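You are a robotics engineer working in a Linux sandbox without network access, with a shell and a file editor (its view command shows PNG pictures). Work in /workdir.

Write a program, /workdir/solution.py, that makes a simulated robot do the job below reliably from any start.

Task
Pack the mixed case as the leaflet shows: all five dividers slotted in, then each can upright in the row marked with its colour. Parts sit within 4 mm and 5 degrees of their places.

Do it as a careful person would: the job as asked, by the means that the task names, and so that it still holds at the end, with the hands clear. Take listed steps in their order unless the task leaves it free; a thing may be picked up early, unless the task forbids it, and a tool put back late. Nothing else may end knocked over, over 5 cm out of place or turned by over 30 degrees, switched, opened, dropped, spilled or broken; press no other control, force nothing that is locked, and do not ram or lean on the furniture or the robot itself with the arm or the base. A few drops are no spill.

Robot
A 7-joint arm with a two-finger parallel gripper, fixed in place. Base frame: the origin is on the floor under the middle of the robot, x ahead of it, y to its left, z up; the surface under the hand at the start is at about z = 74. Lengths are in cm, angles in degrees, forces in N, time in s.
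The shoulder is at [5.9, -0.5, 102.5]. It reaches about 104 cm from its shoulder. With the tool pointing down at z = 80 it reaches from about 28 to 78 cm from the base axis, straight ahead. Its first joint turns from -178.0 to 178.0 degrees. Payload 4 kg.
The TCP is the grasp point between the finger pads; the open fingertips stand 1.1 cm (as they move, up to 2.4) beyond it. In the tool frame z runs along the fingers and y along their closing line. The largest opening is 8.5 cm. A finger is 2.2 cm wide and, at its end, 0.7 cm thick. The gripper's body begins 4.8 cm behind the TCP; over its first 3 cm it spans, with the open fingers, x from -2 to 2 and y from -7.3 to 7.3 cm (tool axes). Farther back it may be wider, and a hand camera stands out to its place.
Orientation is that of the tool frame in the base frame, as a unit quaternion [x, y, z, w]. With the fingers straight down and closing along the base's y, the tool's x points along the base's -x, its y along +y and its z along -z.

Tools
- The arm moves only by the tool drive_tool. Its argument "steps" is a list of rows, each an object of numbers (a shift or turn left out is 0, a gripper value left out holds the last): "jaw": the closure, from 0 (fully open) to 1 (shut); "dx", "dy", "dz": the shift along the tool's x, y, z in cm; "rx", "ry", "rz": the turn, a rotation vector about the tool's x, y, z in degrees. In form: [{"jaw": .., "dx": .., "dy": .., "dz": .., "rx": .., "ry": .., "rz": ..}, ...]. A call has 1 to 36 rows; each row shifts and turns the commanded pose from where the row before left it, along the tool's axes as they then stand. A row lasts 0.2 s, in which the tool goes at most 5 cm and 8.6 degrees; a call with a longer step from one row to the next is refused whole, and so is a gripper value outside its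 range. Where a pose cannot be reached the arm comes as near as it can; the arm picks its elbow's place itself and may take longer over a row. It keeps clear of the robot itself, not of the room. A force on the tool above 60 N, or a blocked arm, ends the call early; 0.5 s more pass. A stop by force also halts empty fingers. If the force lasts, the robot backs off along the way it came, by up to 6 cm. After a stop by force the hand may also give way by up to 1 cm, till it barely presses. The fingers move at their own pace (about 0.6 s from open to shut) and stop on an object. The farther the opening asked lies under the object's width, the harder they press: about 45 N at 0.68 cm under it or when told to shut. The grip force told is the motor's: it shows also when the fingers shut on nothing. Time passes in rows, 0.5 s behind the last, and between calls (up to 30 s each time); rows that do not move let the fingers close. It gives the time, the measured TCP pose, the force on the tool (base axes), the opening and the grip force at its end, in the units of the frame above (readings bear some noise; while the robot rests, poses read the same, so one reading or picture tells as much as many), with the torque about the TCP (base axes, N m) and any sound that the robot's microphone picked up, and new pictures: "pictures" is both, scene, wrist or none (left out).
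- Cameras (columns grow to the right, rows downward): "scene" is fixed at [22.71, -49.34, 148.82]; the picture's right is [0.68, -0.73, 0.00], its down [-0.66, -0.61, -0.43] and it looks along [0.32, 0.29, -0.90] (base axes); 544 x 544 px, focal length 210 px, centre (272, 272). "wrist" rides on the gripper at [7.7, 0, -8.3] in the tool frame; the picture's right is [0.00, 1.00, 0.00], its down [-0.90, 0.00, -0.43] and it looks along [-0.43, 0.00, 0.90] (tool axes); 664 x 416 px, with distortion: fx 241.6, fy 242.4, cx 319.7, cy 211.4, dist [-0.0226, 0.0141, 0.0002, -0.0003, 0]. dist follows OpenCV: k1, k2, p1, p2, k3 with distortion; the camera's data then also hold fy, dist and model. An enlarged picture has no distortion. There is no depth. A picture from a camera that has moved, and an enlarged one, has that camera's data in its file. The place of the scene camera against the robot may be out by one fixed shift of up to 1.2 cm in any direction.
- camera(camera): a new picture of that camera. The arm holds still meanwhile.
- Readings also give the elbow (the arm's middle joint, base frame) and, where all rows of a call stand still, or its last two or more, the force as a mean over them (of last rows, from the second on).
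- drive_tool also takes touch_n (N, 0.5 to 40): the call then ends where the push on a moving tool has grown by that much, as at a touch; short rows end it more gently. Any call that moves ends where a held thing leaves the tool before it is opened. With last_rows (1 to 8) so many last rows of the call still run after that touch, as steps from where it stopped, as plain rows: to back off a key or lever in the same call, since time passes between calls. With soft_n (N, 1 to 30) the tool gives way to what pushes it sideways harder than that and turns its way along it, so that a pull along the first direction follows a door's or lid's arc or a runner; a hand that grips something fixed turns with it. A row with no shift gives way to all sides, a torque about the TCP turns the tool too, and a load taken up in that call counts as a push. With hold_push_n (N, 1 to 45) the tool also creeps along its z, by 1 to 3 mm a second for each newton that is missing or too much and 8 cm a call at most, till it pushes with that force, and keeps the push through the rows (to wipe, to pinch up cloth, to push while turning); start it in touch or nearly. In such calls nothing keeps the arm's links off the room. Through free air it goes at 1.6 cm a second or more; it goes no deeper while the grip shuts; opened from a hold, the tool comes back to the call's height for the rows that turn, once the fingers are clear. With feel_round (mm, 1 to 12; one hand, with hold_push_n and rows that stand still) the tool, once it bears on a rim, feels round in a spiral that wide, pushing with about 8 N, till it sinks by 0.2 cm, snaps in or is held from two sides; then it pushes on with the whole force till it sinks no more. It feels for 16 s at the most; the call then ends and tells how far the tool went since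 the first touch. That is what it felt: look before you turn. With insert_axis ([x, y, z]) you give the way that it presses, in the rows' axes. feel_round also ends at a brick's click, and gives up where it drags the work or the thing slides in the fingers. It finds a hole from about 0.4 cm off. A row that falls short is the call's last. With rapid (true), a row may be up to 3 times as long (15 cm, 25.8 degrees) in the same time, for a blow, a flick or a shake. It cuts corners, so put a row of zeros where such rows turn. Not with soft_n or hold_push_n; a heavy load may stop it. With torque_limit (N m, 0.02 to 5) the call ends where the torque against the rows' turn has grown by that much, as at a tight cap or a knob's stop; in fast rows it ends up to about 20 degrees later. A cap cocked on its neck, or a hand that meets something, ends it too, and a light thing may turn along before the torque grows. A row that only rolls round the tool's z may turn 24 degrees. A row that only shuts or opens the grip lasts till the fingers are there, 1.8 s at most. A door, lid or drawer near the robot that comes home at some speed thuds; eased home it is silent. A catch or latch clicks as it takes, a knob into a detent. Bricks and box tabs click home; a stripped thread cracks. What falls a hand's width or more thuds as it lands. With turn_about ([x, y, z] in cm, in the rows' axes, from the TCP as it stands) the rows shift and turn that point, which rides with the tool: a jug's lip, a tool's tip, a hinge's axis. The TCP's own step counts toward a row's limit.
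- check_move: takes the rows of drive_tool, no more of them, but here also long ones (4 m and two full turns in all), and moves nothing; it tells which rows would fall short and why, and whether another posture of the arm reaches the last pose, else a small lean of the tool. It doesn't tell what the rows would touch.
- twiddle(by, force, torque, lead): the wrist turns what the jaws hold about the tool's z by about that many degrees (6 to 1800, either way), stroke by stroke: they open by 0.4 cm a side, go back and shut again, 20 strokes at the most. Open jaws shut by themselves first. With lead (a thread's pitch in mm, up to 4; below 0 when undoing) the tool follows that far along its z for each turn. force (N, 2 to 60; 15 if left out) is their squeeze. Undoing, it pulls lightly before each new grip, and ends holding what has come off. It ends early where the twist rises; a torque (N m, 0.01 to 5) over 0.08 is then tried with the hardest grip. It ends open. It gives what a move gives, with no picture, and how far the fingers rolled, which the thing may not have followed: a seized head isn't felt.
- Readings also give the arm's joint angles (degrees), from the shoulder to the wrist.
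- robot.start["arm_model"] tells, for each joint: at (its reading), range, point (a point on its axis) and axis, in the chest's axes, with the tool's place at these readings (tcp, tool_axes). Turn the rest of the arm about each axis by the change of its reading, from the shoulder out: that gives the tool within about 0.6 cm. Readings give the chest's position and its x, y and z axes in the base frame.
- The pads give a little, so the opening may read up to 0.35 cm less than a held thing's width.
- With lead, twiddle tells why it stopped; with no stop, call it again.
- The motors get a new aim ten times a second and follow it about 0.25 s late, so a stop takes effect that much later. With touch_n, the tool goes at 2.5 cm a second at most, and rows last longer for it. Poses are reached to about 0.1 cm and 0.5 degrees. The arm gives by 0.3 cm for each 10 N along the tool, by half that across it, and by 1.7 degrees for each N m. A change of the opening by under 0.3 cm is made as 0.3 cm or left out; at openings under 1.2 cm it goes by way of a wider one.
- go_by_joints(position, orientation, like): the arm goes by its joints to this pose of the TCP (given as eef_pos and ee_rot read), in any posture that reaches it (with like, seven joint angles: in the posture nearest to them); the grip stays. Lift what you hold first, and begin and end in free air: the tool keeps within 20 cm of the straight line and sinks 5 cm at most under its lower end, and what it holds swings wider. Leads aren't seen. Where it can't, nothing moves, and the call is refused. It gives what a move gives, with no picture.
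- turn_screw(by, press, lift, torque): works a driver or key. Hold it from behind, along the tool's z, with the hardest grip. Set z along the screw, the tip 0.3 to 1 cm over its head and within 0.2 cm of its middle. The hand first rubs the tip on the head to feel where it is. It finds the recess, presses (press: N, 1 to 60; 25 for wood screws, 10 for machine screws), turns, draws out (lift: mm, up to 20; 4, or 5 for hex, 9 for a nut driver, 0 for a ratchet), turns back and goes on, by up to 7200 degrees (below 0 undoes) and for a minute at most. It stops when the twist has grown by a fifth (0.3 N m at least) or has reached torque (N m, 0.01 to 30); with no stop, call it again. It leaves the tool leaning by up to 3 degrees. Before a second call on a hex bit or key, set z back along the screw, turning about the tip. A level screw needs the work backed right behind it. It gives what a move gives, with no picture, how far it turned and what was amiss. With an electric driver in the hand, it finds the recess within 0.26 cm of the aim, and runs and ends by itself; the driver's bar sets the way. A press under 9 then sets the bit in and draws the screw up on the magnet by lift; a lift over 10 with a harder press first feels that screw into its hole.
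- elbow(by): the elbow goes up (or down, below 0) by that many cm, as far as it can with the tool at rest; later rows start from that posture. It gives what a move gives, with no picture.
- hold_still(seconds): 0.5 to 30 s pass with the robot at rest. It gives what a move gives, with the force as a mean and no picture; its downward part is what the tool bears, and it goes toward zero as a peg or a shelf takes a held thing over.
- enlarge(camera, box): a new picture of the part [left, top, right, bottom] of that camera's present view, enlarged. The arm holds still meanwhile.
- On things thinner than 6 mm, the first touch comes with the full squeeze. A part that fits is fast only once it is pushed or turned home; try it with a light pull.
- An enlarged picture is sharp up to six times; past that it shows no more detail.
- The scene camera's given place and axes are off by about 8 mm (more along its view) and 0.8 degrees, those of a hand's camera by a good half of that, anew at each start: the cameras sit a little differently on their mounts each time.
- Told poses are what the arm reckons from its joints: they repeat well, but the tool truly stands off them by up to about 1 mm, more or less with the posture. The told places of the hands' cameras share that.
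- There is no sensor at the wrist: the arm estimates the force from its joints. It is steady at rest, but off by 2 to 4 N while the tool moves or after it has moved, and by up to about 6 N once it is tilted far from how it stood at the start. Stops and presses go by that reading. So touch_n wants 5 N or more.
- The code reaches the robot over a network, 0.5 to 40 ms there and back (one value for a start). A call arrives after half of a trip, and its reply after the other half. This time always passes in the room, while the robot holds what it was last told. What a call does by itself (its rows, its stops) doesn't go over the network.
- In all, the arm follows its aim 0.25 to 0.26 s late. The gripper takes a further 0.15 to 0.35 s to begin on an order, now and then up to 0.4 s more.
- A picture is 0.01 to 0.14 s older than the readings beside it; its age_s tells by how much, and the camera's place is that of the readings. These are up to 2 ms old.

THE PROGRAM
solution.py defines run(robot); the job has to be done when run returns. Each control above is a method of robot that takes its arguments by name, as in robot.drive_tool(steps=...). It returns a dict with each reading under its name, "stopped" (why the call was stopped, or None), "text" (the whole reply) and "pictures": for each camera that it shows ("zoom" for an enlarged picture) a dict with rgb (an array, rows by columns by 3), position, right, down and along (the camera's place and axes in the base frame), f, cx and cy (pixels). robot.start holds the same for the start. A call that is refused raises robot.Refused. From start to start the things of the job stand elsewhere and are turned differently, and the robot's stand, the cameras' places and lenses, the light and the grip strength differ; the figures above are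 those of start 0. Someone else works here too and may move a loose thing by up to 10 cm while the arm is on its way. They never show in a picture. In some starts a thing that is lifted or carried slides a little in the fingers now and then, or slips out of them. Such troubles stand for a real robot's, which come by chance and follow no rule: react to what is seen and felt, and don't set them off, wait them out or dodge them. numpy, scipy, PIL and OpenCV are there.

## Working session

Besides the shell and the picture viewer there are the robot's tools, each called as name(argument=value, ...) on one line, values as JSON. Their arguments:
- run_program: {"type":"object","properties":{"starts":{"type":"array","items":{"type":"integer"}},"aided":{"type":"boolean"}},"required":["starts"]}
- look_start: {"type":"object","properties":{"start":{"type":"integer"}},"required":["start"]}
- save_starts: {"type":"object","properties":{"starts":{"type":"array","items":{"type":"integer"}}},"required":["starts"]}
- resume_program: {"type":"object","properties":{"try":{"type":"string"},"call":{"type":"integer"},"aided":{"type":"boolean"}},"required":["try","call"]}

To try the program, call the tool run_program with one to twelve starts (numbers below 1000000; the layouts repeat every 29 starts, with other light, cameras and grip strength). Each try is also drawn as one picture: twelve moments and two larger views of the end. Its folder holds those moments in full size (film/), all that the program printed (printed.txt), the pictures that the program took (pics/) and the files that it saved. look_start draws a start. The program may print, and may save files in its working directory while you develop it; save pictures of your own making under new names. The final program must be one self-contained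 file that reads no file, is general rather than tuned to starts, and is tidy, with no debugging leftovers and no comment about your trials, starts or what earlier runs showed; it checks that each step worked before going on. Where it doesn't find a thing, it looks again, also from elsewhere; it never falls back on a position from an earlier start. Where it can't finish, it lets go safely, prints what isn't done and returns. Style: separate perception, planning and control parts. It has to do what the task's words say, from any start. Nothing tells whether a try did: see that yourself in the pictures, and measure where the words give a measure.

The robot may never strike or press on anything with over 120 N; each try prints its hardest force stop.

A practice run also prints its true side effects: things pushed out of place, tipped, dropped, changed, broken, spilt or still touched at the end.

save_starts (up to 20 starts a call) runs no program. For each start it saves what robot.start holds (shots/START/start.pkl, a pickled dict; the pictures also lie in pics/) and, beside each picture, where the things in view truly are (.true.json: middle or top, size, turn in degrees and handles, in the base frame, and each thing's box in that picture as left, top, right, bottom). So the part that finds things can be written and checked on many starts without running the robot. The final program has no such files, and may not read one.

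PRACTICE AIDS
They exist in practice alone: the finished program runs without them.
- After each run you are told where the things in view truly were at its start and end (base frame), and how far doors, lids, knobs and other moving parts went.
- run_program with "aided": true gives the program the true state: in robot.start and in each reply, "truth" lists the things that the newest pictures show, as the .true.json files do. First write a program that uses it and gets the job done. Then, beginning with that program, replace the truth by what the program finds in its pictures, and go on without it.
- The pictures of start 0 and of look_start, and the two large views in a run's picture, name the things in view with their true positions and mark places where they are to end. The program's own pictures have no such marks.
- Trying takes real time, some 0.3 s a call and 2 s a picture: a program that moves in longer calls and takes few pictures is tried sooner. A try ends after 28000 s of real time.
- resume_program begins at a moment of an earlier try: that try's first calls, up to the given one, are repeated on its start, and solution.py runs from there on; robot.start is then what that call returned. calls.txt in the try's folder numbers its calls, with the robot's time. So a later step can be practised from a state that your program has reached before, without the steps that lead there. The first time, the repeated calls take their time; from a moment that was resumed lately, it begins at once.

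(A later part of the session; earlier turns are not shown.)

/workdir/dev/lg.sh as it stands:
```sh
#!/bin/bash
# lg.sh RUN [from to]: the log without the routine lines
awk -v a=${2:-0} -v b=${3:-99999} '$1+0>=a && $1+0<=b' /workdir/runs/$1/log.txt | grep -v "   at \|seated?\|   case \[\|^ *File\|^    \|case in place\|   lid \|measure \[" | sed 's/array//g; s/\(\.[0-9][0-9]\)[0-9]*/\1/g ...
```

```bash
cd /workdir; for s in 30 35 37 38 40; do echo == $s; W=200 dev/lg.sh 021_start$s | grep -v "grip 0\|SEAT -\?0\.[01]\|FILL\|alarm" | sed 's/np.float64//g' | head -60; done
```

```text
== 30
 0 MODE div
 26 survey [50.03 -6.27] 7.6 [-0.24 0.16 -0.63 0.05 0.16 -0.7 ] [81.42 -3.76 86.86] [0, 0, 0, 0, 0] strays [] missing []
 30 pick long divider [49.02 12.72 78.3 ] grip [0. 0. 2.94] 0.3 2.0 False 0.0 tool (([ 0., -0., 0.]), -13.78) -> [50.51 -9.84 77.9 ] [0. 0. 1.] (([ 0., -0., 0.]), 7.59)
 37 DROP long divider row 1 of 12 [50.9, 7.75, 91.86]
 38 PRINT Looking again: the long divider slipped out of the fingers.
 65 survey [50.03 -6.27] 7.56 [-0.24 0.16 -0.63 0.05 0.16 -0.7 ] [81.42 -3.76 86.86] [0, 0, 0, 0, 0] strays [] missing []
 69 pick long divider [49.29 9.3 78.3 ] grip [0. 0. 2.94] 0.3 2.0 False 0.0 tool (([ 0., -0., 0.]), -10.66) -> [50.5 -9.84 77.9 ] [0. 0. 1.] (([ 0., -0., 0.]), 7.56)
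 76 DROP long divider row 9 of 11 [50.51, -9.82, 91.72]
 77 PRINT Looking again: the long divider slipped out of the fingers.
104 search long divider [((0.13), ([49.81, 13.88, 75.73]))]
112 ends [0.17, 0.14]
112 examine long divider 0.22 [49.96 13.92 76.65] yaw -12 tilt 100 4
128 search long divider [((0.13), ([48.47, 14.08, 76.21]))]
136 ends [0.17, 0.24]
136 examine long divider 0.24 [48.64 14.15 76.89] yaw 165 tilt 104 4
136 survey [50.02 -6.33] 7.35 [-0.24 0.16 -0.63 0.05 0.16 -0.7 ] [81.42 -3.76 86.86] [0, 0, 0, 0, 0] strays [] missing ['long divider']
140 pick long divider [49.69 15.98 78.3 ] grip [0. 0. 2.94] 0.3 2.0 False 0.0 tool (([ 0., -0., 0.]), -13.60) -> [50.48 -9.9 77.9 ] [0. 0. 1.] (([ 0., -0., 0.]), 7.35)
146 DROP long divider row 0 of 15 [52.82, 11.25, 85.27]
147 PRINT Looking again: the long divider slipped out of the fingers.
174 search long divider [((0.46), ([51.04, 10.9 , 76.77]))]
182 ends [0.03, 0.49]
182 examine long divider 0.73 [50.96 10.91 76.9 ] yaw -4 tilt 90 4
182 search long divider []
198 search long divider []
198 survey [50.04 -6.34] 7.32 [-0.24 0.16 -0.63 0.05 0.16 -0.7 ] [81.42 -3.76 86.86] [0, 0, 0, 0, 0] strays [('long divider', ([50.96, 10.91, 76.9 ]))] missing ['long divider']
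198 RIGHT long divider [50.96 10.91 76.9 ]
198 pick long divider [50.96 10.91 76.9 ] grip [-5.4 1.49 0. ] 7.0 8.5 True 3.16 tool (([-0., -0., 0.]), -4.11) -> [50.04 -6.34 81.95] [0. 1. 0.] (([ 0., -0., 0.]), -82.67)
203 grip 6.92
205 PRINT Looking again: the long divider slipped out of the fingers.
232 search long divider [((0.45), ([51.05, 11.3 , 76.72])), ((0.21), ([46.32, 11.72, 77.11]))]
240 ends [0.02, 0.49]
240 examine long divider 0.73 [50.88 11.31 76.86] yaw 173 tilt 90 4
240 search long divider []
256 search long divider []
256 survey [50.02 -6.36] 7.35 [-0.24 0.16 -0.63 0.05 0.16 -0.7 ] [81.42 -3.76 86.86] [0, 0, 0, 0, 0] strays [('long divider', ([50.88, 11.31, 76.86]))] missing ['long divider']
256 RIGHT long divider [50.88 11.31 76.86]
256 pick long divider [50.88 11.31 76.86] grip [ 3.6 -1.49 0. ] 7.0 8.5 True 2.89 tool (([-0., -0., 0.]), -6.72) -> [50.02 -6.36 81.95] [ 0. -1. 0.] (([ 0., -0., 0.]), -82.65)
261 grip 7.0
267 RIGHT long divider [50.02 -6.36 81.95]
276 ends [0.02, 0.41]
276 examine long divider 0.56 [50.08 -6.58 82.28] yaw 97 tilt 90 4
280 rack 1.0 [0. 0.02 0. ] -0.16
280 pick long divider [50.08 -6.58 82.28] grip [-1.7 -0.1 0. ] 7.0 8.5 False 1.27 tool (([-44.64, -5.72, 0. ]), -82.70) -> [49.73 15.95 88.95] [1. 0. 0.] (([ 43.71, -10.7 , 0. ]), -103.76)
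285 grip 7.0
289 PROBE 0 0.05 0.03
294 RIGHT long divider [49.73 15.95 88.95]
303 ends [0.15, 0.19]
303 examine long divider 0.36 [49.4 14.99 88.59] yaw -111 tilt 87 4
307 rack 0.41 [0. 0. 0.] 0.0
307 pick long divider [49.4 14.99 88.59] grip [-1.72 0. 3.02] 0.3 2.4 False 0.0 tool (([-24.58, -38.34, 0. ]), 174.48) -> [49.73 15.95 78.3 ] [0. 0. 1.] (([-10.7 , -43.71, 0. ]), -13.76)
317 PROBE 0 -0.36 0.13
319 SEAT -0.36
327 pick long divider [49.11 15.95 78.3 ] grip [-2. 0. 2.94] 0.3 2.0 False 0.6 tool (([ 0., -0., 0.]), -13.90) -> [50.48 -9.93 77.9 ] [0. 0. 1.] (([ 0., -0., 0.]), 7.34)
336 PRINT Looking again: the case is no longer where it was.
339 PROBE 0 -0.55 -0.09
371 survey [50.19 -7.41] 6.57 [-0.24 0.16 -0.63 0.05 0.16 -0.7 ] [81.42 -3.76 86.86] [0, 0, 0, 0, 0] strays [] missing ['long divider']
375 pick long divider [49.12 15.72 78.3 ] grip [-2. 0. 2.94] 0.3 2.0 False 0.6 tool (([ 0., -0., 0.]), -14.04) -> [ 50.6 -10.98 77.9 ] [0. 0. 1.] (([ 0., -0., 0.]), 6.57)
388 SEAT 0.8
396 PRINT Looking again: no part that is left can be moved.
422 survey [50.07 -7.46] 6.55 [-0.24 0.16 -0.63 0.05 0.16 -0.7 ] [81.42 -3.76 86.86] [1, 0, 0, 0, 0] strays [] missing ['long divider']
== 35
 0 MODE div
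 26 survey [41.85 -2.19] 87.81 [ 0.21 0.1 0.51 -0.37 0.14 0.13] [82.92 7.5 86.86] [0, 0, 0, 0, 0] strays [] missing []
 30 pick long divider [46.35 17.55 78.3 ] grip [0. 0. 2.94] 0.3 2.0 False 0.0 tool (([ 0., -0., 0.]), 1.15) -> [45.45 -2.33 77.9 ] [0. 0. 1.] (([ 0., -0., 0.]), 87.81)
 55 pick long divider [46.3 20.93 78.3 ] grip [0. 0. 2.94] 0.3 2.0 False 0.0 tool (([ 0., -0., 0.]), 1.17) -> [38.4 -2.17 77.9 ] [0. 0. 1.] (([ 0., -0., 0.]), 87.96)
 80 pick short divider [ 49.9 -24.93 78.3 ] grip [0. 0. 2.94] 0.3 2.0 False 0.0 tool (([ 0., -0., 0.]), -1.76) -> [42.06 -2.42 77.9 ] [0. 0. 1.] (([ 0., -0., 0.]), -1.82)
104 pick short divider [ 49.85 -28.29 78.3 ] grip [0. 0. 2.94] 0.3 2.0 False 0.0 tool (([ 0., -0., 0.]), -1.81) -> [41.8 -9.57 77.9 ] [0. 0. 1.] (([ 0., -0., 0.]), -1.70)
129 pick short divider [ 49.7 -31.75 78.3 ] grip [0. 0. 2.94] 0.3 2.0 False 0.0 tool (([ 0., -0., 0.]), -2.02) -> [42.23 4.83 77.9 ] [0. 0. 1.] (([ 0., -0., 0.]), -1.63)
149 STOP dividers done
149 END 327.5 cpu 13 pics 38
== 37
 0 MODE div
 26 survey [48.33 -2.18] 97.26 [-0.07 -0.35 -0.79 -0.6 0.09 -0.29] [85.42 -4.24 86.86] [0, 0, 0, 0, 0] strays [] missing []
 30 pick long divider [50.45 18.47 78.3 ] grip [0. 0. 2.94] 0.3 2.0 False 0.0 tool (([ 0., -0., 0.]), 0.10) -> [51.91 -1.73 77.9 ] [0. 0. 1.] (([ 0., -0., 0.]), -82.73)
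 55 pick long divider [50.5 21.84 78.3 ] grip [0. 0. 2.94] 0.3 2.0 False 0.0 tool (([ 0., -0., 0.]), 0.09) -> [44.73 -2.82 77.9 ] [0. 0. 1.] (([ 0., -0., 0.]), -82.86)
 61 DROP long divider row 18 of 21 [44.81, -2.93, 91.82]
 62 PRINT Looking again: the long divider slipped out of the fingers.
 89 search long divider []
105 search long divider []
105 survey [48.37 -2.28] 97.18 [-0.07 -0.35 -0.79 -0.6 0.09 -0.29] [85.42 -4.24 86.86] [1, 0, 0, 0, 0] strays [] missing ['long divider']
105 PRINT Looking again: no part that is left can be moved.
131 search long divider []
147 search long divider []
147 survey [48.36 -2.25] 97.19 [-0.07 -0.35 -0.79 -0.6 0.09 -0.29] [85.42 -4.24 86.86] [1, 0, 0, 0, 0] strays [] missing ['long divider']
148 PRINT Not packed: short divider, short divider, short divider, orange can, orange can, orange can, blue can, blue can, blue can, red can, red can, red can, black can, black can, black can, long di
148 END 276.7 cpu 25 pics 58
== 38
 0 MODE div
 26 survey [50.68 -6.92] 85.81 [ 0.07 -0.53 0.39 -0.23 0.09 -0.29] [ 87.42 -14.24 86.86] [0, 0, 0, 0, 0] strays [] missing []
 30 pick long divider [47.05 13.28 78.3 ] grip [0. 0. 2.94] 0.3 2.0 False 0.0 tool (([ 0., -0., 0.]), 1.40) -> [54.27 -7.18 77.9 ] [0. 0. 1.] (([ 0., -0., 0.]), 85.81)
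 55 pick long divider [46.9 16.69 78.3 ] grip [0. 0. 2.94] 0.3 2.0 False 0.0 tool (([ 0., -0., 0.]), 1.41) -> [47.17 -6.82 77.9 ] [0. 0. 1.] (([ 0., -0., 0.]), 85.76)
 61 DROP long divider row 0 of 20 [46.9, 11.36, 89.36]
 62 PRINT Looking again: the long divider slipped out of the fingers.
 89 search long divider [((0.45), ([47.02, 12.3 , 76.94])), ((0.15), ([39.5 , 12.04, 76.91]))]
 97 ends [0.47, 0.02]
 97 examine long divider 0.69 [46.97 12.29 76.99] yaw -178 tilt 90 4
 97 survey [50.77 -7.08] 85.78 [ 0.07 -0.53 0.39 -0.23 0.09 -0.29] [ 87.42 -14.24 86.86] [1, 0, 0, 0, 0] strays [('long divider', ([46.97, 12.29, 76.99]))] missing []
 97 RIGHT long divider [46.97 12.29 76.99]
 97 PRINT Looking again: no part that is left can be moved.
123 search long divider [((0.46), ([47.01, 12.3 , 76.93])), ((0.14), ([37.41, 12.01, 77.05]))]
131 ends [0.46, 0.02]
131 examine long divider 0.69 [47.01 12.26 76.99] yaw 2 tilt 90 4
131 survey [50.77 -7.09] 85.78 [ 0.07 -0.53 0.39 -0.23 0.09 -0.29] [ 87.42 -14.24 86.86] [1, 0, 0, 0, 0] strays [('long divider', ([47.01, 12.26, 76.99]))] missing []
131 RIGHT long divider [47.01 12.26 76.99]
132 PRINT Not packed: short divider, short divider, short divider, orange can, orange can, orange can, blue can, blue can, blue can, red can, red can, red can, black can, black can, black can, long di
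132 END 245.0 cpu 43 pics 52
== 40
 0 MODE div
 26 survey [54.75 0.11] 0.33 [ 0.3 0.06 0.89 0.36 -0.63 0.03] [83.42 0.76 86.86] [0, 0, 0, 0, 0] strays [] missing []
 30 pick long divider [57.3 15.35 78.3 ] grip [0. 0. 2.94] 0.3 2.0 False 0.0 tool (([ 0., -0., 0.]), -1.29) -> [54.77 -3.49 77.9 ] [0. 0. 1.] (([ 0., -0., 0.]), 0.32)
 36 DROP long divider row 1 of 10 [54.52, 10.33, 91.86]
 37 PRINT Looking again: the long divider slipped out of the fingers.
 64 survey [54.76 0.1 ] 0.34 [ 0.3 0.06 0.89 0.36 -0.63 0.03] [83.42 0.76 86.86] [0, 0, 0, 0, 0] strays [] missing []
 68 pick long divider [55.41 13.98 78.3 ] grip [0. 0. 2.94] 0.3 2.0 False 0.0 tool (([ 0., -0., 0.]), -1.34) -> [54.79 -3.5 77.9 ] [0. 0. 1.] (([ 0., -0., 0.]), 0.34)
 74 DROP long divider row 5 of 10 [54.97, 1.04, 91.82]
 75 PRINT Looking again: the long divider slipped out of the fingers.
102 search long divider [((0.14), ([56.65, 17.46, 76.59]))]
110 ends [0.15, 0.15]
110 examine long divider 0.23 [50.6 17.92 77.39] yaw -3 tilt 97 4
126 search long divider [((0.15), ([64.3 , 17.28, 76.63]))]
135 ends [0.26, 0.22]
135 examine long divider 0.24 [64.27 17.77 77.84] yaw -178 tilt 104 4
135 survey [54.76 0.08] 0.37 [ 0.3 0.06 0.89 0.36 -0.63 0.03] [83.42 0.76 86.86] [0, 0, 0, 0, 0] strays [] missing ['long divider']
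139 pick long divider [57.3 19.4 78.3] grip [0. 0. 2.94] 0.3 2.0 False 0.0 tool (([ 0., -0., 0.]), -1.44) -> [54.78 -3.52 77.9 ] [0. 0. 1.] (([ 0., -0., 0.]), 0.36)
159 PRINT Looking again: no part that is left can be moved.
185 search long divider [((0.58), ([54.85, 3.81, 81.75])), ((0.58), ([54.9 , 3.81, 81.78])), ((0.2), ([64.15, 16.94, 77.76])), ((0.11), ([ 53.17, -28.48, 79.63]
193 ends [0.49, 0.03]
193 examine long divider 0.73 [54.74 3.8 81.84] yaw 179 tilt 90 4
193 search short divider [((0.25), ([60.5 , 17.6 , 76.32])), ((0.15), ([ 49.34, -27.9 , 78.22]))]
201 ends [0.25, 0.24]
201 examine short divider 0.36 [60.66 17.44 77. ] yaw 179 tilt 102 4
201 survey [54.78 0.2 ] 0.32 [ 0.3 0.06 0.89 0.36 -0.63 0.03] [83.42 0.76 86.86] [1, 0, 0, 0, 0] strays [('long divider', ([54.74, 3.8 , 81.84])), ('short divider', ([60.66, 17.44, 77. ]))] missing []
201 RIGHT long divider [54.74 3.8 81.84]
201 RIGHT short divider [60.66 17.44 77. ]
202 PRINT Not packed: short divider, short divider, short divider, orange can, orange can, orange can, blue can, blue can, blue can, red can, red can, red can, black can, black can, black can, long di
202 END 390.6 cpu 71 pics 81
```

```bash
cd /workdir; cp -r src dev/src_v3; wc -l src/*; cat dev/lg.sh; for s in 31 39 45 48; do echo == $s; ls runs/021_start$s | head -20; wc -l runs/021_start$s/log.txt; done
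```

```text
   266 src/00_geometry.py
   700 src/10_perception.py
   616 src/20_planning.py
   155 src/30_control.py
   484 src/40_job.py
  2221 total
#!/bin/bash
# lg.sh RUN [from to]: the log without the routine lines
awk -v a=${2:-0} -v b=${3:-99999} '$1+0>=a && $1+0<=b' /workdir/runs/$1/log.txt | grep -v "   at \|seated?\|   case \[\|^ *File\|^    \|case in place\|   lid \|measure \[" | sed 's/array//g; s/\(\.[0-9][0-9]\)[0-9]*/\1/g; s/  */ /g' | cut -c1-${W:-210}
== 31
calls.txt
data.json
film
film.png
log.txt
pics
printed.txt
solution.py
893 runs/021_start31/log.txt
== 39
calls.txt
data.json
film
film.png
log.txt
pics
printed.txt
solution.py
587 runs/021_start39/log.txt
== 45
calls.txt
data.json
film
film.png
log.txt
pics
printed.txt
solution.py
570 runs/021_start45/log.txt
== 48
calls.txt
data.json
film
film.png
log.txt
pics
printed.txt
solution.py
886 runs/021_start48/log.txt
```

```bash
cd /workdir; cat src/00_geometry.py src/10_perception.py | head -560
```

```text
"""Pack a mixed case: two long dividers, three short ones, then the cans row by row.

The file has five parts: geometry (frames, solids, the things of the job), perception
(pictures to poses), planning (grips and paths), control (the arm) and the job itself.
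Lengths are in cm and angles in degrees, in the robot's base frame.
"""
import collections
import contextlib
import dataclasses
import functools
import itertools
import math

import cv2
import numpy as np
from scipy import ndimage, optimize, sparse, spatial
from scipy.spatial.transform import Rotation

# =============================================================================
# Geometry
# =============================================================================

X, Y, UP = np.eye(3)
TABLE = 74.0

CASE_HALF = np.array([14.6, 11.0])
CASE_HEIGHT, CASE_WALL, CASE_FLOOR = 7.8, 0.3, 0.4
RIM = TABLE + CASE_HEIGHT
PITCH = 7.2
ROWS = PITCH * np.array([-1.5, -0.5, 0.5, 1.5])
COLUMNS = PITCH * np.array([-1.0, 0.0, 1.0])

DIVIDER_LENGTH = {"long": 28.3, "short": 21.1}
DIVIDER_HEIGHT, DIVIDER_THICKNESS = 7.0, 0.3
# Where the notches lie along a divider, and whether they open upwards (1) or downwards (-1).
NOTCHES = {"long": ((-7.2, 0.0, 7.2), 1), "short": ((-3.6, 3.6), -1)}
# Places in the case in the leaflet's order: kind, x, y and turn in the case's frame.
DIVIDER_PLACES = [("long", 0.0, -3.6, 0), ("long", 0.0, 3.6, 0), ("short", 0.0, 0.0, 90),
                  ("short", -7.2, 0.0, 90), ("short", 7.2, 0.0, 90)]
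SEATED_TOP = TABLE + CASE_FLOOR + DIVIDER_HEIGHT
RACK_SPACING, RACK_LENGTH, RACK_HEIGHT, SLOT_FLOOR = 3.4, 14.0, 2.6, TABLE + 0.8
RACKED_TOP = SLOT_FLOOR + DIVIDER_HEIGHT

CAN_RADIUS, CAN_HEIGHT, LID_RADIUS, NECK_HEIGHT = 3.3, 15.7, 2.7, 1.5
LID = TABLE + CAN_HEIGHT
COLOURS = ["orange", "blue", "red", "black"]

LEAFLET_HALF, LEAFLET_LEAN = np.array([21.0, 14.85]), 30.0

SHOULDER = np.array([6.0, 0.0, 102.5])
UPPER_ARM, FOREARM, WRIST_TO_TCP = 42.1, 31.4, 30.95
WRIST_RANGE = (27.0, 72.3)
MAX_OPENING = 8.5
CAMERA_IN_TOOL, CAMERA_PITCH = np.array([7.7, 0.0, -8.3]), 25.5


def heading(angle):
    return np.array([math.cos(math.radians(angle)), math.sin(math.radians(angle)), 0.0])


def angle_of(vector):
    return math.degrees(math.atan2(vector[1], vector[0]))


def azimuth(point):
    """The direction of a point as seen from the shoulder."""
    return angle_of(point - SHOULDER)


def wrap(angle, period=360):
    return (angle + period / 2) % period - period / 2


def turn(vector):
    """The rotation matrix of a rotation vector in degrees."""
    return Rotation.from_rotvec(vector, degrees=True).as_matrix()


def norm(vectors):
    return np.linalg.norm(vectors, axis=-1)


def gap(a, b):
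    """The level distance between points."""
    return norm(np.asarray(a)[..., :2] - np.asarray(b)[..., :2])


def circle(radius, count, z=0.0):
    angles = np.arange(count) * 2 * np.pi / count
    return np.column_stack([radius * np.cos(angles), radius * np.sin(angles), np.full(count, z)])


def lattice(*axes):
    return np.stack(np.meshgrid(*axes, indexing="ij"), -1).reshape(-1, len(axes)).astype(float)


class Pose:
    """A rigid frame: its origin p and the matrix R of its axes."""

    def __init__(self, p=(0, 0, 0), R=np.eye(3)):
        self.p, self.R = np.array(p, float), np.array(R, float)

    def __matmul__(self, other):
        return Pose(self.p + self.R @ other.p, self.R @ other.R)

    def inverse(self):
        return Pose(-self.p @ self.R, self.R.T)

    def place(self, points):
        return self.p + np.asarray(points) @ self.R.T

    def local(self, points):
        return (np.asarray(points) - self.p) @ self.R

    def shifted(self, shift):
        return Pose(self.p + shift, self.R)

    def at_height(self, z):
        return Pose([self.p[0], self.p[1], z], self.R)

    @property
    def yaw(self):
        return angle_of(self.R[:, 0])


def angle_between(a, b):
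    return math.degrees(math.acos(np.clip((np.trace(a.R.T @ b.R) - 1) / 2, -1, 1)))


def lean_of(pose):
    """How far a tool pose leans from pointing straight down."""
    return math.degrees(math.acos(np.clip(-pose.R[2, 2], -1, 1)))


def turned_about(pose, point, vector):
    """A pose, turned about a point by a rotation vector."""
    return Pose(point, turn(vector)) @ pose.shifted(-point)


def level(x, y, z, yaw=0.0):
    return Pose([x, y, z], turn(yaw * UP))


def tool_down(point, yaw, tilt=0.0):
    """The tool pointing down with its camera towards yaw, the fingers swung that way by tilt."""
    axes = np.column_stack([heading(yaw), heading(yaw - 90), -UP])
    return Pose(point, axes @ turn(tilt * Y))


def over_case(case, point, margin=0.0):
    return bool((np.abs(case.local(point)[:2]) < CASE_HALF + margin).all())


class Box:
    def __init__(self, pose, half, materials=()):
        self.pose, self.half, self.materials = pose, np.array(half, float), materials
        self.outline = lattice([-1, 1], [-1, 1], [-1, 1]) * self.half

    def distance(self, points):
        beyond = np.abs(self.pose.local(points)) - self.half
        return norm(np.maximum(beyond, 0)) + np.minimum(beyond.max(-1), 0)


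class Rack(Box):
    """A block with slots for dividers; its frame lies on the table, with x along the slots."""

    def __init__(self, pose, count):
        super().__init__(pose, [RACK_LENGTH / 2, RACK_SPACING * count / 2, RACK_HEIGHT], ("card",))
        self.count = count

    @property
    def slots(self):
        """Frames on the floors of the slots."""
        offsets = RACK_SPACING * (np.arange(self.count) - (self.count - 1) / 2)
        return [(self.pose @ Pose(offset * Y)).at_height(SLOT_FLOOR) for offset in offsets]

    def holds(self, point):
        return self.distance(np.r_[point[:2], TABLE]) < 0

    def follow(self, line):
        """Move sideways, so that the nearest slot lies under a level frame's x axis."""
        slot = min(self.slots, key=lambda slot: abs(slot.local(line.p)[1]))
        change = level(0, slot.local(line.p)[1], 0, wrap(line.yaw - slot.yaw, 180))
        self.pose = slot @ change @ slot.inverse() @ self.pose


class Can:
    """A can; its frame lies in the middle of the lid, with z pointing out of it."""

    outline = np.vstack([0 * UP, -CAN_HEIGHT * UP, circle(LID_RADIUS, 12)] + [
        circle(CAN_RADIUS, 12, z) for z in np.linspace(-NECK_HEIGHT, -CAN_HEIGHT, 9)])
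    core, girth = lattice([0], [0], np.linspace(-CAN_RADIUS, CAN_RADIUS - CAN_HEIGHT, 5)), CAN_RADIUS

    def __init__(self, colour, pose):
        self.colour, self.pose = colour, pose

    def at(self, pose):
        return Can(self.colour, pose)

    def flipped(self):
        return self.at(self.pose @ Pose(-CAN_HEIGHT * UP, turn(180 * X)))

    @property
    def name(self):
        return f"{self.colour} can"

    @property
    def materials(self):
        return ("orange", "red") if self.colour == "orange" else (self.colour,)

    @property
    def middle(self):
        return self.pose.place(-CAN_HEIGHT / 2 * UP)

    @property
    def standing(self):
        return self.pose.R[2, 2] > 0.99999 and self.pose.p[2] < LID + 1

    def distance(self, points):
        local = self.pose.local(points)
        radius = np.interp(local[..., 2], [-NECK_HEIGHT, 0], [CAN_RADIUS, LID_RADIUS])
        side = norm(local[..., :2]) - radius
        end = np.abs(local[..., 2] + CAN_HEIGHT / 2) - CAN_HEIGHT / 2
        return np.where((side > 0) & (end > 0), np.hypot(side, end), np.maximum(side, end))


class Divider(Box):
    """A divider; its frame lies in its middle, with x along it and z towards its top edge."""

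    def __init__(self, kind, pose):
        super().__init__(pose, [DIVIDER_LENGTH[kind] / 2, DIVIDER_THICKNESS / 2, DIVIDER_HEIGHT / 2], ("card",))
        self.kind, self.name, self.middle = kind, f"{kind} divider", pose.p
        self.outline = lattice(np.linspace(-1, 1, 15), [0], [-1, 0, 1]) * self.half
        self.core, self.girth = self.outline[::2], DIVIDER_THICKNESS / 2

    def at(self, pose):
        return Divider(self.kind, pose)

    def flipped(self):
        return self.at(self.pose @ Pose(R=turn(180 * X)))

    @property
    def top_edge(self):
        return self.pose @ Pose(DIVIDER_HEIGHT / 2 * UP)

    @property
    def standing(self):
        return self.pose.R[2, 2] > 0.9999 and abs(self.top_edge.p[2] - RACKED_TOP) < 0.3


ROBOT_STAND = Box(Pose([-5, -2, 58]), [22, 26, 18], ("black",))


def fingertip(width):
    """How far the fingertips stand beyond the TCP at an opening."""
    return math.sqrt(5.75 ** 2 - (width / 2 - 0.55) ** 2) - 3.3


def finger_links(width):
    """The corners of the links of the finger on the +y side, in the tool frame."""
    tip, pad = fingertip(width), width / 2
    stations = [(1.1, pad, pad + 0.7, tip), (1.1, pad, pad + 1.35, tip - 0.7),
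                (1.1, pad, pad + 1.35, tip - 3.7), (1.5, pad, pad + 3.2, tip - 4.3),
                (1.5, 2.0, 6.25 + 0.09 * width, -6.3 - 0.3 * width)]
    sections = [lattice([-x, x], [inner, outer], [z]) for x, inner, outer, z in stations]
    return list(zip(sections, sections[1:]))


# =============================================================================
# Perception
# =============================================================================

class Camera:
    """What is learnt about the wrist camera: the error of its mount and its colour cast."""

    def __init__(self):
        self.mount = np.zeros(6)
        self.gains = np.ones(3, np.float32)


class View:
    """One picture of the wrist camera, with the parts that the hand hides blanked out."""

    def __init__(self, picture, camera, tool, width, held=None):
        self.camera = camera
        self.rgb = np.asarray(picture["rgb"], np.float32)
        u, _, v = np.linalg.svd(np.column_stack([picture[k] for k in ("right", "down", "along")]))
        self.told = Pose(picture["position"], u @ v)
        self.focal = np.array([picture["f"], picture.get("fy", picture["f"])])
        self.centre = np.array([picture["cx"], picture["cy"]]) - 0.5
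        self.dist = np.array(picture.get("dist", np.zeros(5)), float)
        self.layers = {}
        self.unmasked = self.rgb.copy()  # dev
        hidden = self.silhouette(tool.place(lattice([-2, 2], [-3, 3], [-4.8, -7])))
        for link, side in itertools.product(finger_links(width), (-1, 1)):
            hidden |= self.silhouette(tool.place(np.vstack(link) * [1, side, 1]))
        if held is not None:
            hidden |= self.silhouette(held)
        self.rgb[cv2.dilate(hidden, np.ones((17, 17), np.uint8)) > 0] = np.nan

    def pose(self, mount=None):
        mount = self.camera.mount if mount is None else mount
        return self.told @ Pose(mount[:3], turn(mount[3:]))

    def project(self, points):
        """Pixels of points; those outside the lens's field come out far off the picture."""
        local = self.pose().local(points)
        depth = np.maximum(local[..., 2], 1e-3)
        a, b = local[..., 0] / depth, local[..., 1] / depth
        r2 = a * a + b * b
        k1, k2, p1, p2 = self.dist[:4]
        bounded = np.minimum(r2, 3.0)
        gain = 1 + k1 * bounded + k2 * bounded ** 2
        pixels = np.stack([a * gain + 2 * p1 * a * b + p2 * (bounded + 2 * a * a),
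                           b * gain + p1 * (bounded + 2 * b * b) + 2 * p2 * a * b], -1)
        return np.clip(pixels * self.focal + self.centre, -8000, 8000).astype(np.float32)

    def silhouette(self, points):
        mask = np.zeros(self.rgb.shape[:2], np.uint8)
        points = points[self.pose().local(points)[:, 2] > 0.5]
        if len(points) > 2:
            cv2.fillConvexPoly(mask, cv2.convexHull(self.project(points).round().astype(np.int32)), 1)
        return mask

    def lookup(self, image, points):
        """The values of an image of this view at points in space; NaN where they are not seen."""
        pixels = self.project(points).reshape(-1, 2)
        count = len(pixels)
        pixels = np.resize(pixels, (count // 1024 + 1, 1024, 2))
        values = cv2.remap(image, pixels, None, cv2.INTER_LINEAR, borderValue=(np.nan,) * 4)
        return values.reshape(-1, *image.shape[2:])[:count].reshape(points.shape[:-1] + image.shape[2:])

    def colours(self, points):
        return self.lookup(self.rgb, points) * self.camera.gains

    def layer(self, material):
        """How much each pixel looks like a material, from 0 to 1."""
        if not self.layers:
            self.layers = materials(cv2.GaussianBlur(self.rgb, (3, 3), 0.7) * self.camera.gains)
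        return self.layers[material]

    def shows(self, material, points):
        return self.lookup(self.layer(material), points)

    def sees_past(self, points, things):
        """Which points are not behind one of the things."""
        eye = self.pose().p
        rays = points[:, None] + np.linspace(0.02, 0.6, 24)[:, None] * (eye - points)[:, None]
        clear = np.ones(len(points), bool)
        for thing in things:
            clear &= thing.distance(rays).min(1) > 0.3
        return clear

    def reproject(self, points, mount):
        """Where points seen at their heights would lie with another camera mount."""
        rays = self.pose().local(points)
        pose = self.pose(mount)
        rays = rays @ pose.R.T
        return pose.p + rays * ((points[:, 2] - pose.p[2]) / rays[:, 2])[:, None]


def mean_seen(values, axis=0, least=1):
    """The mean of the values that are not NaN; NaN where there are too few."""
    seen = np.isfinite(values)
    count = seen.sum(axis)
    return np.where(count >= least, np.where(seen, values, 0).sum(axis) / np.maximum(count, 1), np.nan)


def ramp(values, low, high):
    return np.clip((values - low) / (high - low), 0, 1)


def materials(rgb):
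    """For each material of the job, how much every pixel of a white-balanced picture looks like it."""
    hue, saturation, value = cv2.split(cv2.cvtColor(np.nan_to_num(rgb), cv2.COLOR_RGB2HSV))

    def tint(middle, spread):
        return ramp(np.abs(wrap(hue - middle)), spread + 6, spread)

    table = tint(214, 10) * ramp(saturation, 0.14, 0.2) * ramp(saturation, 0.48, 0.4)
    light = value / (np.median(value[table > 0.8]) if (table > 0.8).sum() > 2000 else 90)
    layers = {"orange": tint(22, 11) * ramp(saturation, 0.55, 0.66),
              "blue": tint(219, 11) * ramp(saturation, 0.42, 0.54),
              "red": tint(-6, 11) * ramp(saturation, 0.4, 0.54),
              "black": ramp(light, 0.85, 0.6) * ramp(saturation, 0.5, 0.35) * (1 - 0.8 * table),
              "metal": ramp(saturation, 0.22, 0.13) * ramp(light, 0.45, 0.7),
              "card": tint(31, 7) * ramp(saturation, 0.2, 0.3) * ramp(saturation, 0.68, 0.58),
              "table": table}
    return {name: (layer + 0 * rgb[..., 0]).astype(np.float32) for name, layer in layers.items()}


def whiteness(colours):
    """High for white things, low for the bluish table and for brown or coloured things."""
    return np.minimum(colours[..., 0], 1.6 * colours[..., 2]) + 10


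def soften(errors, scale):
    """Errors whose squares grow only slowly past a scale, so that outliers do not sway a fit."""
    return np.sign(errors) * scale * np.sqrt(np.log1p((errors / scale) ** 2))


def peak_offsets(response, offsets):
    """The place and height of the peak in each row; the height is 0 for rows not wholly seen."""
    seen = np.isfinite(response).all(1)
    response = np.nan_to_num(response)
    index = response.argmax(1)
    seen &= (index > 0) & (index < len(offsets) - 1)
    index = np.clip(index, 1, len(offsets) - 2)
    left, middle, right = (response[np.arange(len(index)), index + k] for k in (-1, 0, 1))
    fraction = 0.5 * (right - left) / np.maximum(2 * middle - left - right, 1e-9)
    return offsets[index] + np.clip(fraction, -1, 1) * (offsets[1] - offsets[0]), middle * seen


def peaks(scores, spacing, least=0.0):
    """The indices of the local maxima above a least score, best first."""
    found = np.argwhere((scores == ndimage.maximum_filter(scores, spacing)) & (scores > least))
    return found[np.argsort(-scores[tuple(found.T)])]


class Area:
    """A level grid of places to search."""

    def __init__(self, low, high, step):
        self.low, self.step = np.array(low[:2], float), step
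        self.xs, self.ys = (np.arange(a, b, step) for a, b in zip(low[:2], high[:2]))
        self.shape = len(self.xs), len(self.ys)

    @classmethod
    def around(cls, point, reach, step):
        return cls(point[:2] - reach, point[:2] + reach, step)

    def points(self, z):
        return lattice(self.xs, self.ys, [z]).reshape(*self.shape, 3)

    def point(self, index):
        return self.low + self.step * np.array(index)


# ---- The case and the leaflet ------------------------------------------------

def search_white_outline(views, area, points, normals, yaws):
    """The best few level poses of an outline with white inside it, as pairs of score and pose."""
    probes = np.stack([points - 0.2 * normals, points + 0.8 * normals], 1)
    margin = gap(probes, np.zeros(2)).max() + 1
    wide = Area(area.low - margin, area.point(area.shape) + margin, area.step)
    images = [np.log(whiteness(cv2.GaussianBlur(view.rgb, (3, 3), 0.8))) for view in views]
    layers = {z: mean_seen(np.array([view.lookup(image, wide.points(z)) for view, image in zip(views, images)]))
              for z in np.unique(probes[..., 2].round(1))}

    def window(probe):
        i, j = np.round((probe[:2] + margin) / area.step).astype(int)
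        return layers[probe[2].round(1)][i:i + area.shape[0], j:j + area.shape[1]]

    scores = np.array([sum(np.nan_to_num(np.clip(window(inner) - window(outer), -0.2, 0.4))
                           for inner, outer in probes @ turn(yaw * UP).T) for yaw in yaws]) / len(points)
    return [(scores[k, i, j], level(*area.point((i, j)), 0, yaws[k])) for k, i, j in peaks(scores, 7)[:5]]


def rim_outline(step):
    """Points on the outer edge of the case's rim, apart from the handles, and their normals."""
    along = np.arange(-14.0, 14.01, step)
    across = np.array([v for v in np.arange(-10.5, 10.51, step) if abs(v) > 5.7])
    points, normals = [], []
    for side in (-1, 1):
        points += [lattice(along, [side * CASE_HALF[1]], [RIM]), lattice([side * CASE_HALF[0]], across, [RIM])]
        normals += [np.tile(side * Y, (len(along), 1)), np.tile(side * X, (len(across), 1))]
    return np.vstack(points), np.vstack(normals)


def measure_rim(view, case, reach, things):
    """Rim edges near their places: as seen, in the case's frame, their normals, and those of all in view."""
    points, normals = rim_outline(0.5)
    wanted = ((case.local(view.pose().p) - points) * normals).sum(1) < 0.3
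    wanted &= view.sees_past(case.place(points + 0.4 * normals), things)
    points, normals = points[wanted], normals[wanted]
    offsets = np.arange(-reach - 0.3, reach + 0.3, 0.04)
    profiles = whiteness(view.colours(case.place(points[:, None] + offsets[:, None] * normals[:, None])))
    slopes = -ndimage.gaussian_filter1d(profiles, 2.0, order=1, mode="nearest") / 0.04
    found, strength = peak_offsets(slopes / profiles.mean(1, keepdims=True), offsets)
    good = strength > 0.5
    seen = case.place(points + found[:, None] * normals)
    return seen[good], points[good], normals[good], normals[np.isfinite(profiles).all(1)]


def measure_lids(views, case, cans):
    """The lids of packed cans as seen and in the case's frame, and how many should have been seen."""
    seen, model, visible = [], [], 0
    for view, can in itertools.product(views, cans):
        expected = case.place(can.pose.p)
        if lid_in_view(view, expected):
            visible += 1
            lid, contrast = centre_lid(view, expected)
            if contrast > LID_CONTRAST:
                seen.append(lid)
                model.append(can.pose.p)
    return np.reshape(seen, (-1, 3)), np.reshape(model, (-1, 3)), visible


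def fit_case(views, case, packed=(), others=(), calibrate=False):
    """Refine the case's pose on its rim and on the lids of its cans, and if asked the camera's mount.

    The packed cans are given in the case's frame. Gives the pose, the share of the visible
    features that bear it out, and whether these are enough to fix it.
    """
    camera = views[0].camera
    lids, cells, lids_visible = measure_lids(views, case, packed)
    for reach in (1.5, 0.8, 0.4, 0.3) if calibrate else (0.9, 0.3):
        things = [can.at(case @ can.pose) for can in packed] + list(others)
        edges = [measure_rim(view, case, reach, things) for view in views]
        model, normals, in_view = (np.vstack([edge[k] for edge in edges]) for k in (1, 2, 3))
        start = np.r_[case.p[:2], case.yaw, camera.mount if calibrate else []]

        def misfit(x):
            pose = level(x[0], x[1], 0, x[2])
            seen = [view.reproject(edge[0], x[3:]) if calibrate else edge[0] for view, edge in zip(views, edges)]
            errors = np.r_[((pose.local(np.vstack(seen)) - model) * normals).sum(1),
                           0.5 * np.tile((pose.local(lids) - cells)[:, :2].ravel(), 4)]
            return np.r_[soften(errors, reach / 5), 0.05 * (x[:3] - start[:3]), 0.6 * reach * x[3:]]

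        fit = optimize.least_squares(misfit, start)
        case = level(fit.x[0], fit.x[1], 0, fit.x[2])
        if calibrate:
            camera.mount = fit.x[3:]
    on_rim = np.abs(fit.fun[:len(model)]) < soften(0.12, reach / 5)
    found = np.abs(normals[on_rim, :2]).sum(0) + 10 * (gap(case.local(lids), cells) < 0.45).sum()
    expected = np.abs(in_view[:, :2]).sum(0) + 10 * lids_visible
    log("  case", case.p[:2], round(case.yaw, 2), "found", found, "of", expected, "lids", lids_visible)  # dev
    return case, ((found + 6) / (expected + 6)).min(), found.min() >= 8


def find_case(views, area, yaws, packed=(), calibrate=False):
    """Search an area for the case and give its pose, or None."""
    camera = views[0].camera
    mount, best = camera.mount, (0.5, None, camera.mount)
    for _, guess in search_white_outline(views, area, *rim_outline(1.75), yaws):
        camera.mount = mount
        pose, share, fixed = fit_case(views, guess, packed, calibrate=calibrate)
        if fixed and share > best[0]:
            best = share, pose, camera.mount
    camera.mount = best[2]
    return best[1]


def case_agreement(view, case, packed, others):
    """The share of the case's rim, its dividers' edges and its cans' tops that a view shows as expected."""
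    rim, normals = rim_outline(1.5)
    probes = [("metal", case.place(rim - CASE_WALL / 2 * normals))]
    packed = [part.at(case @ part.pose) for part in packed]
    for thing in packed:
        if isinstance(thing, Divider):
            probes.append(("card", thing.pose.place(thing.outline[thing.outline[:, 2] > 0])))
        else:
            probes.append(("metal", thing.pose.place(circle(1.7, 8))))
            probes.append((thing.colour, thing.pose.place(circle(3.15, 12, -1.1))))
    cans = [thing.at(thing.pose.shifted(-1.8 * UP)) for thing in packed if isinstance(thing, Can)] + list(others)
    shown = np.concatenate([view.shows(material, points)[view.sees_past(points, cans)] for material, points in probes])
    return (np.nansum(shown > 0.3) + 5) / (np.isfinite(shown).sum() + 5)


def case_in_place(view, case, packed, others):
```

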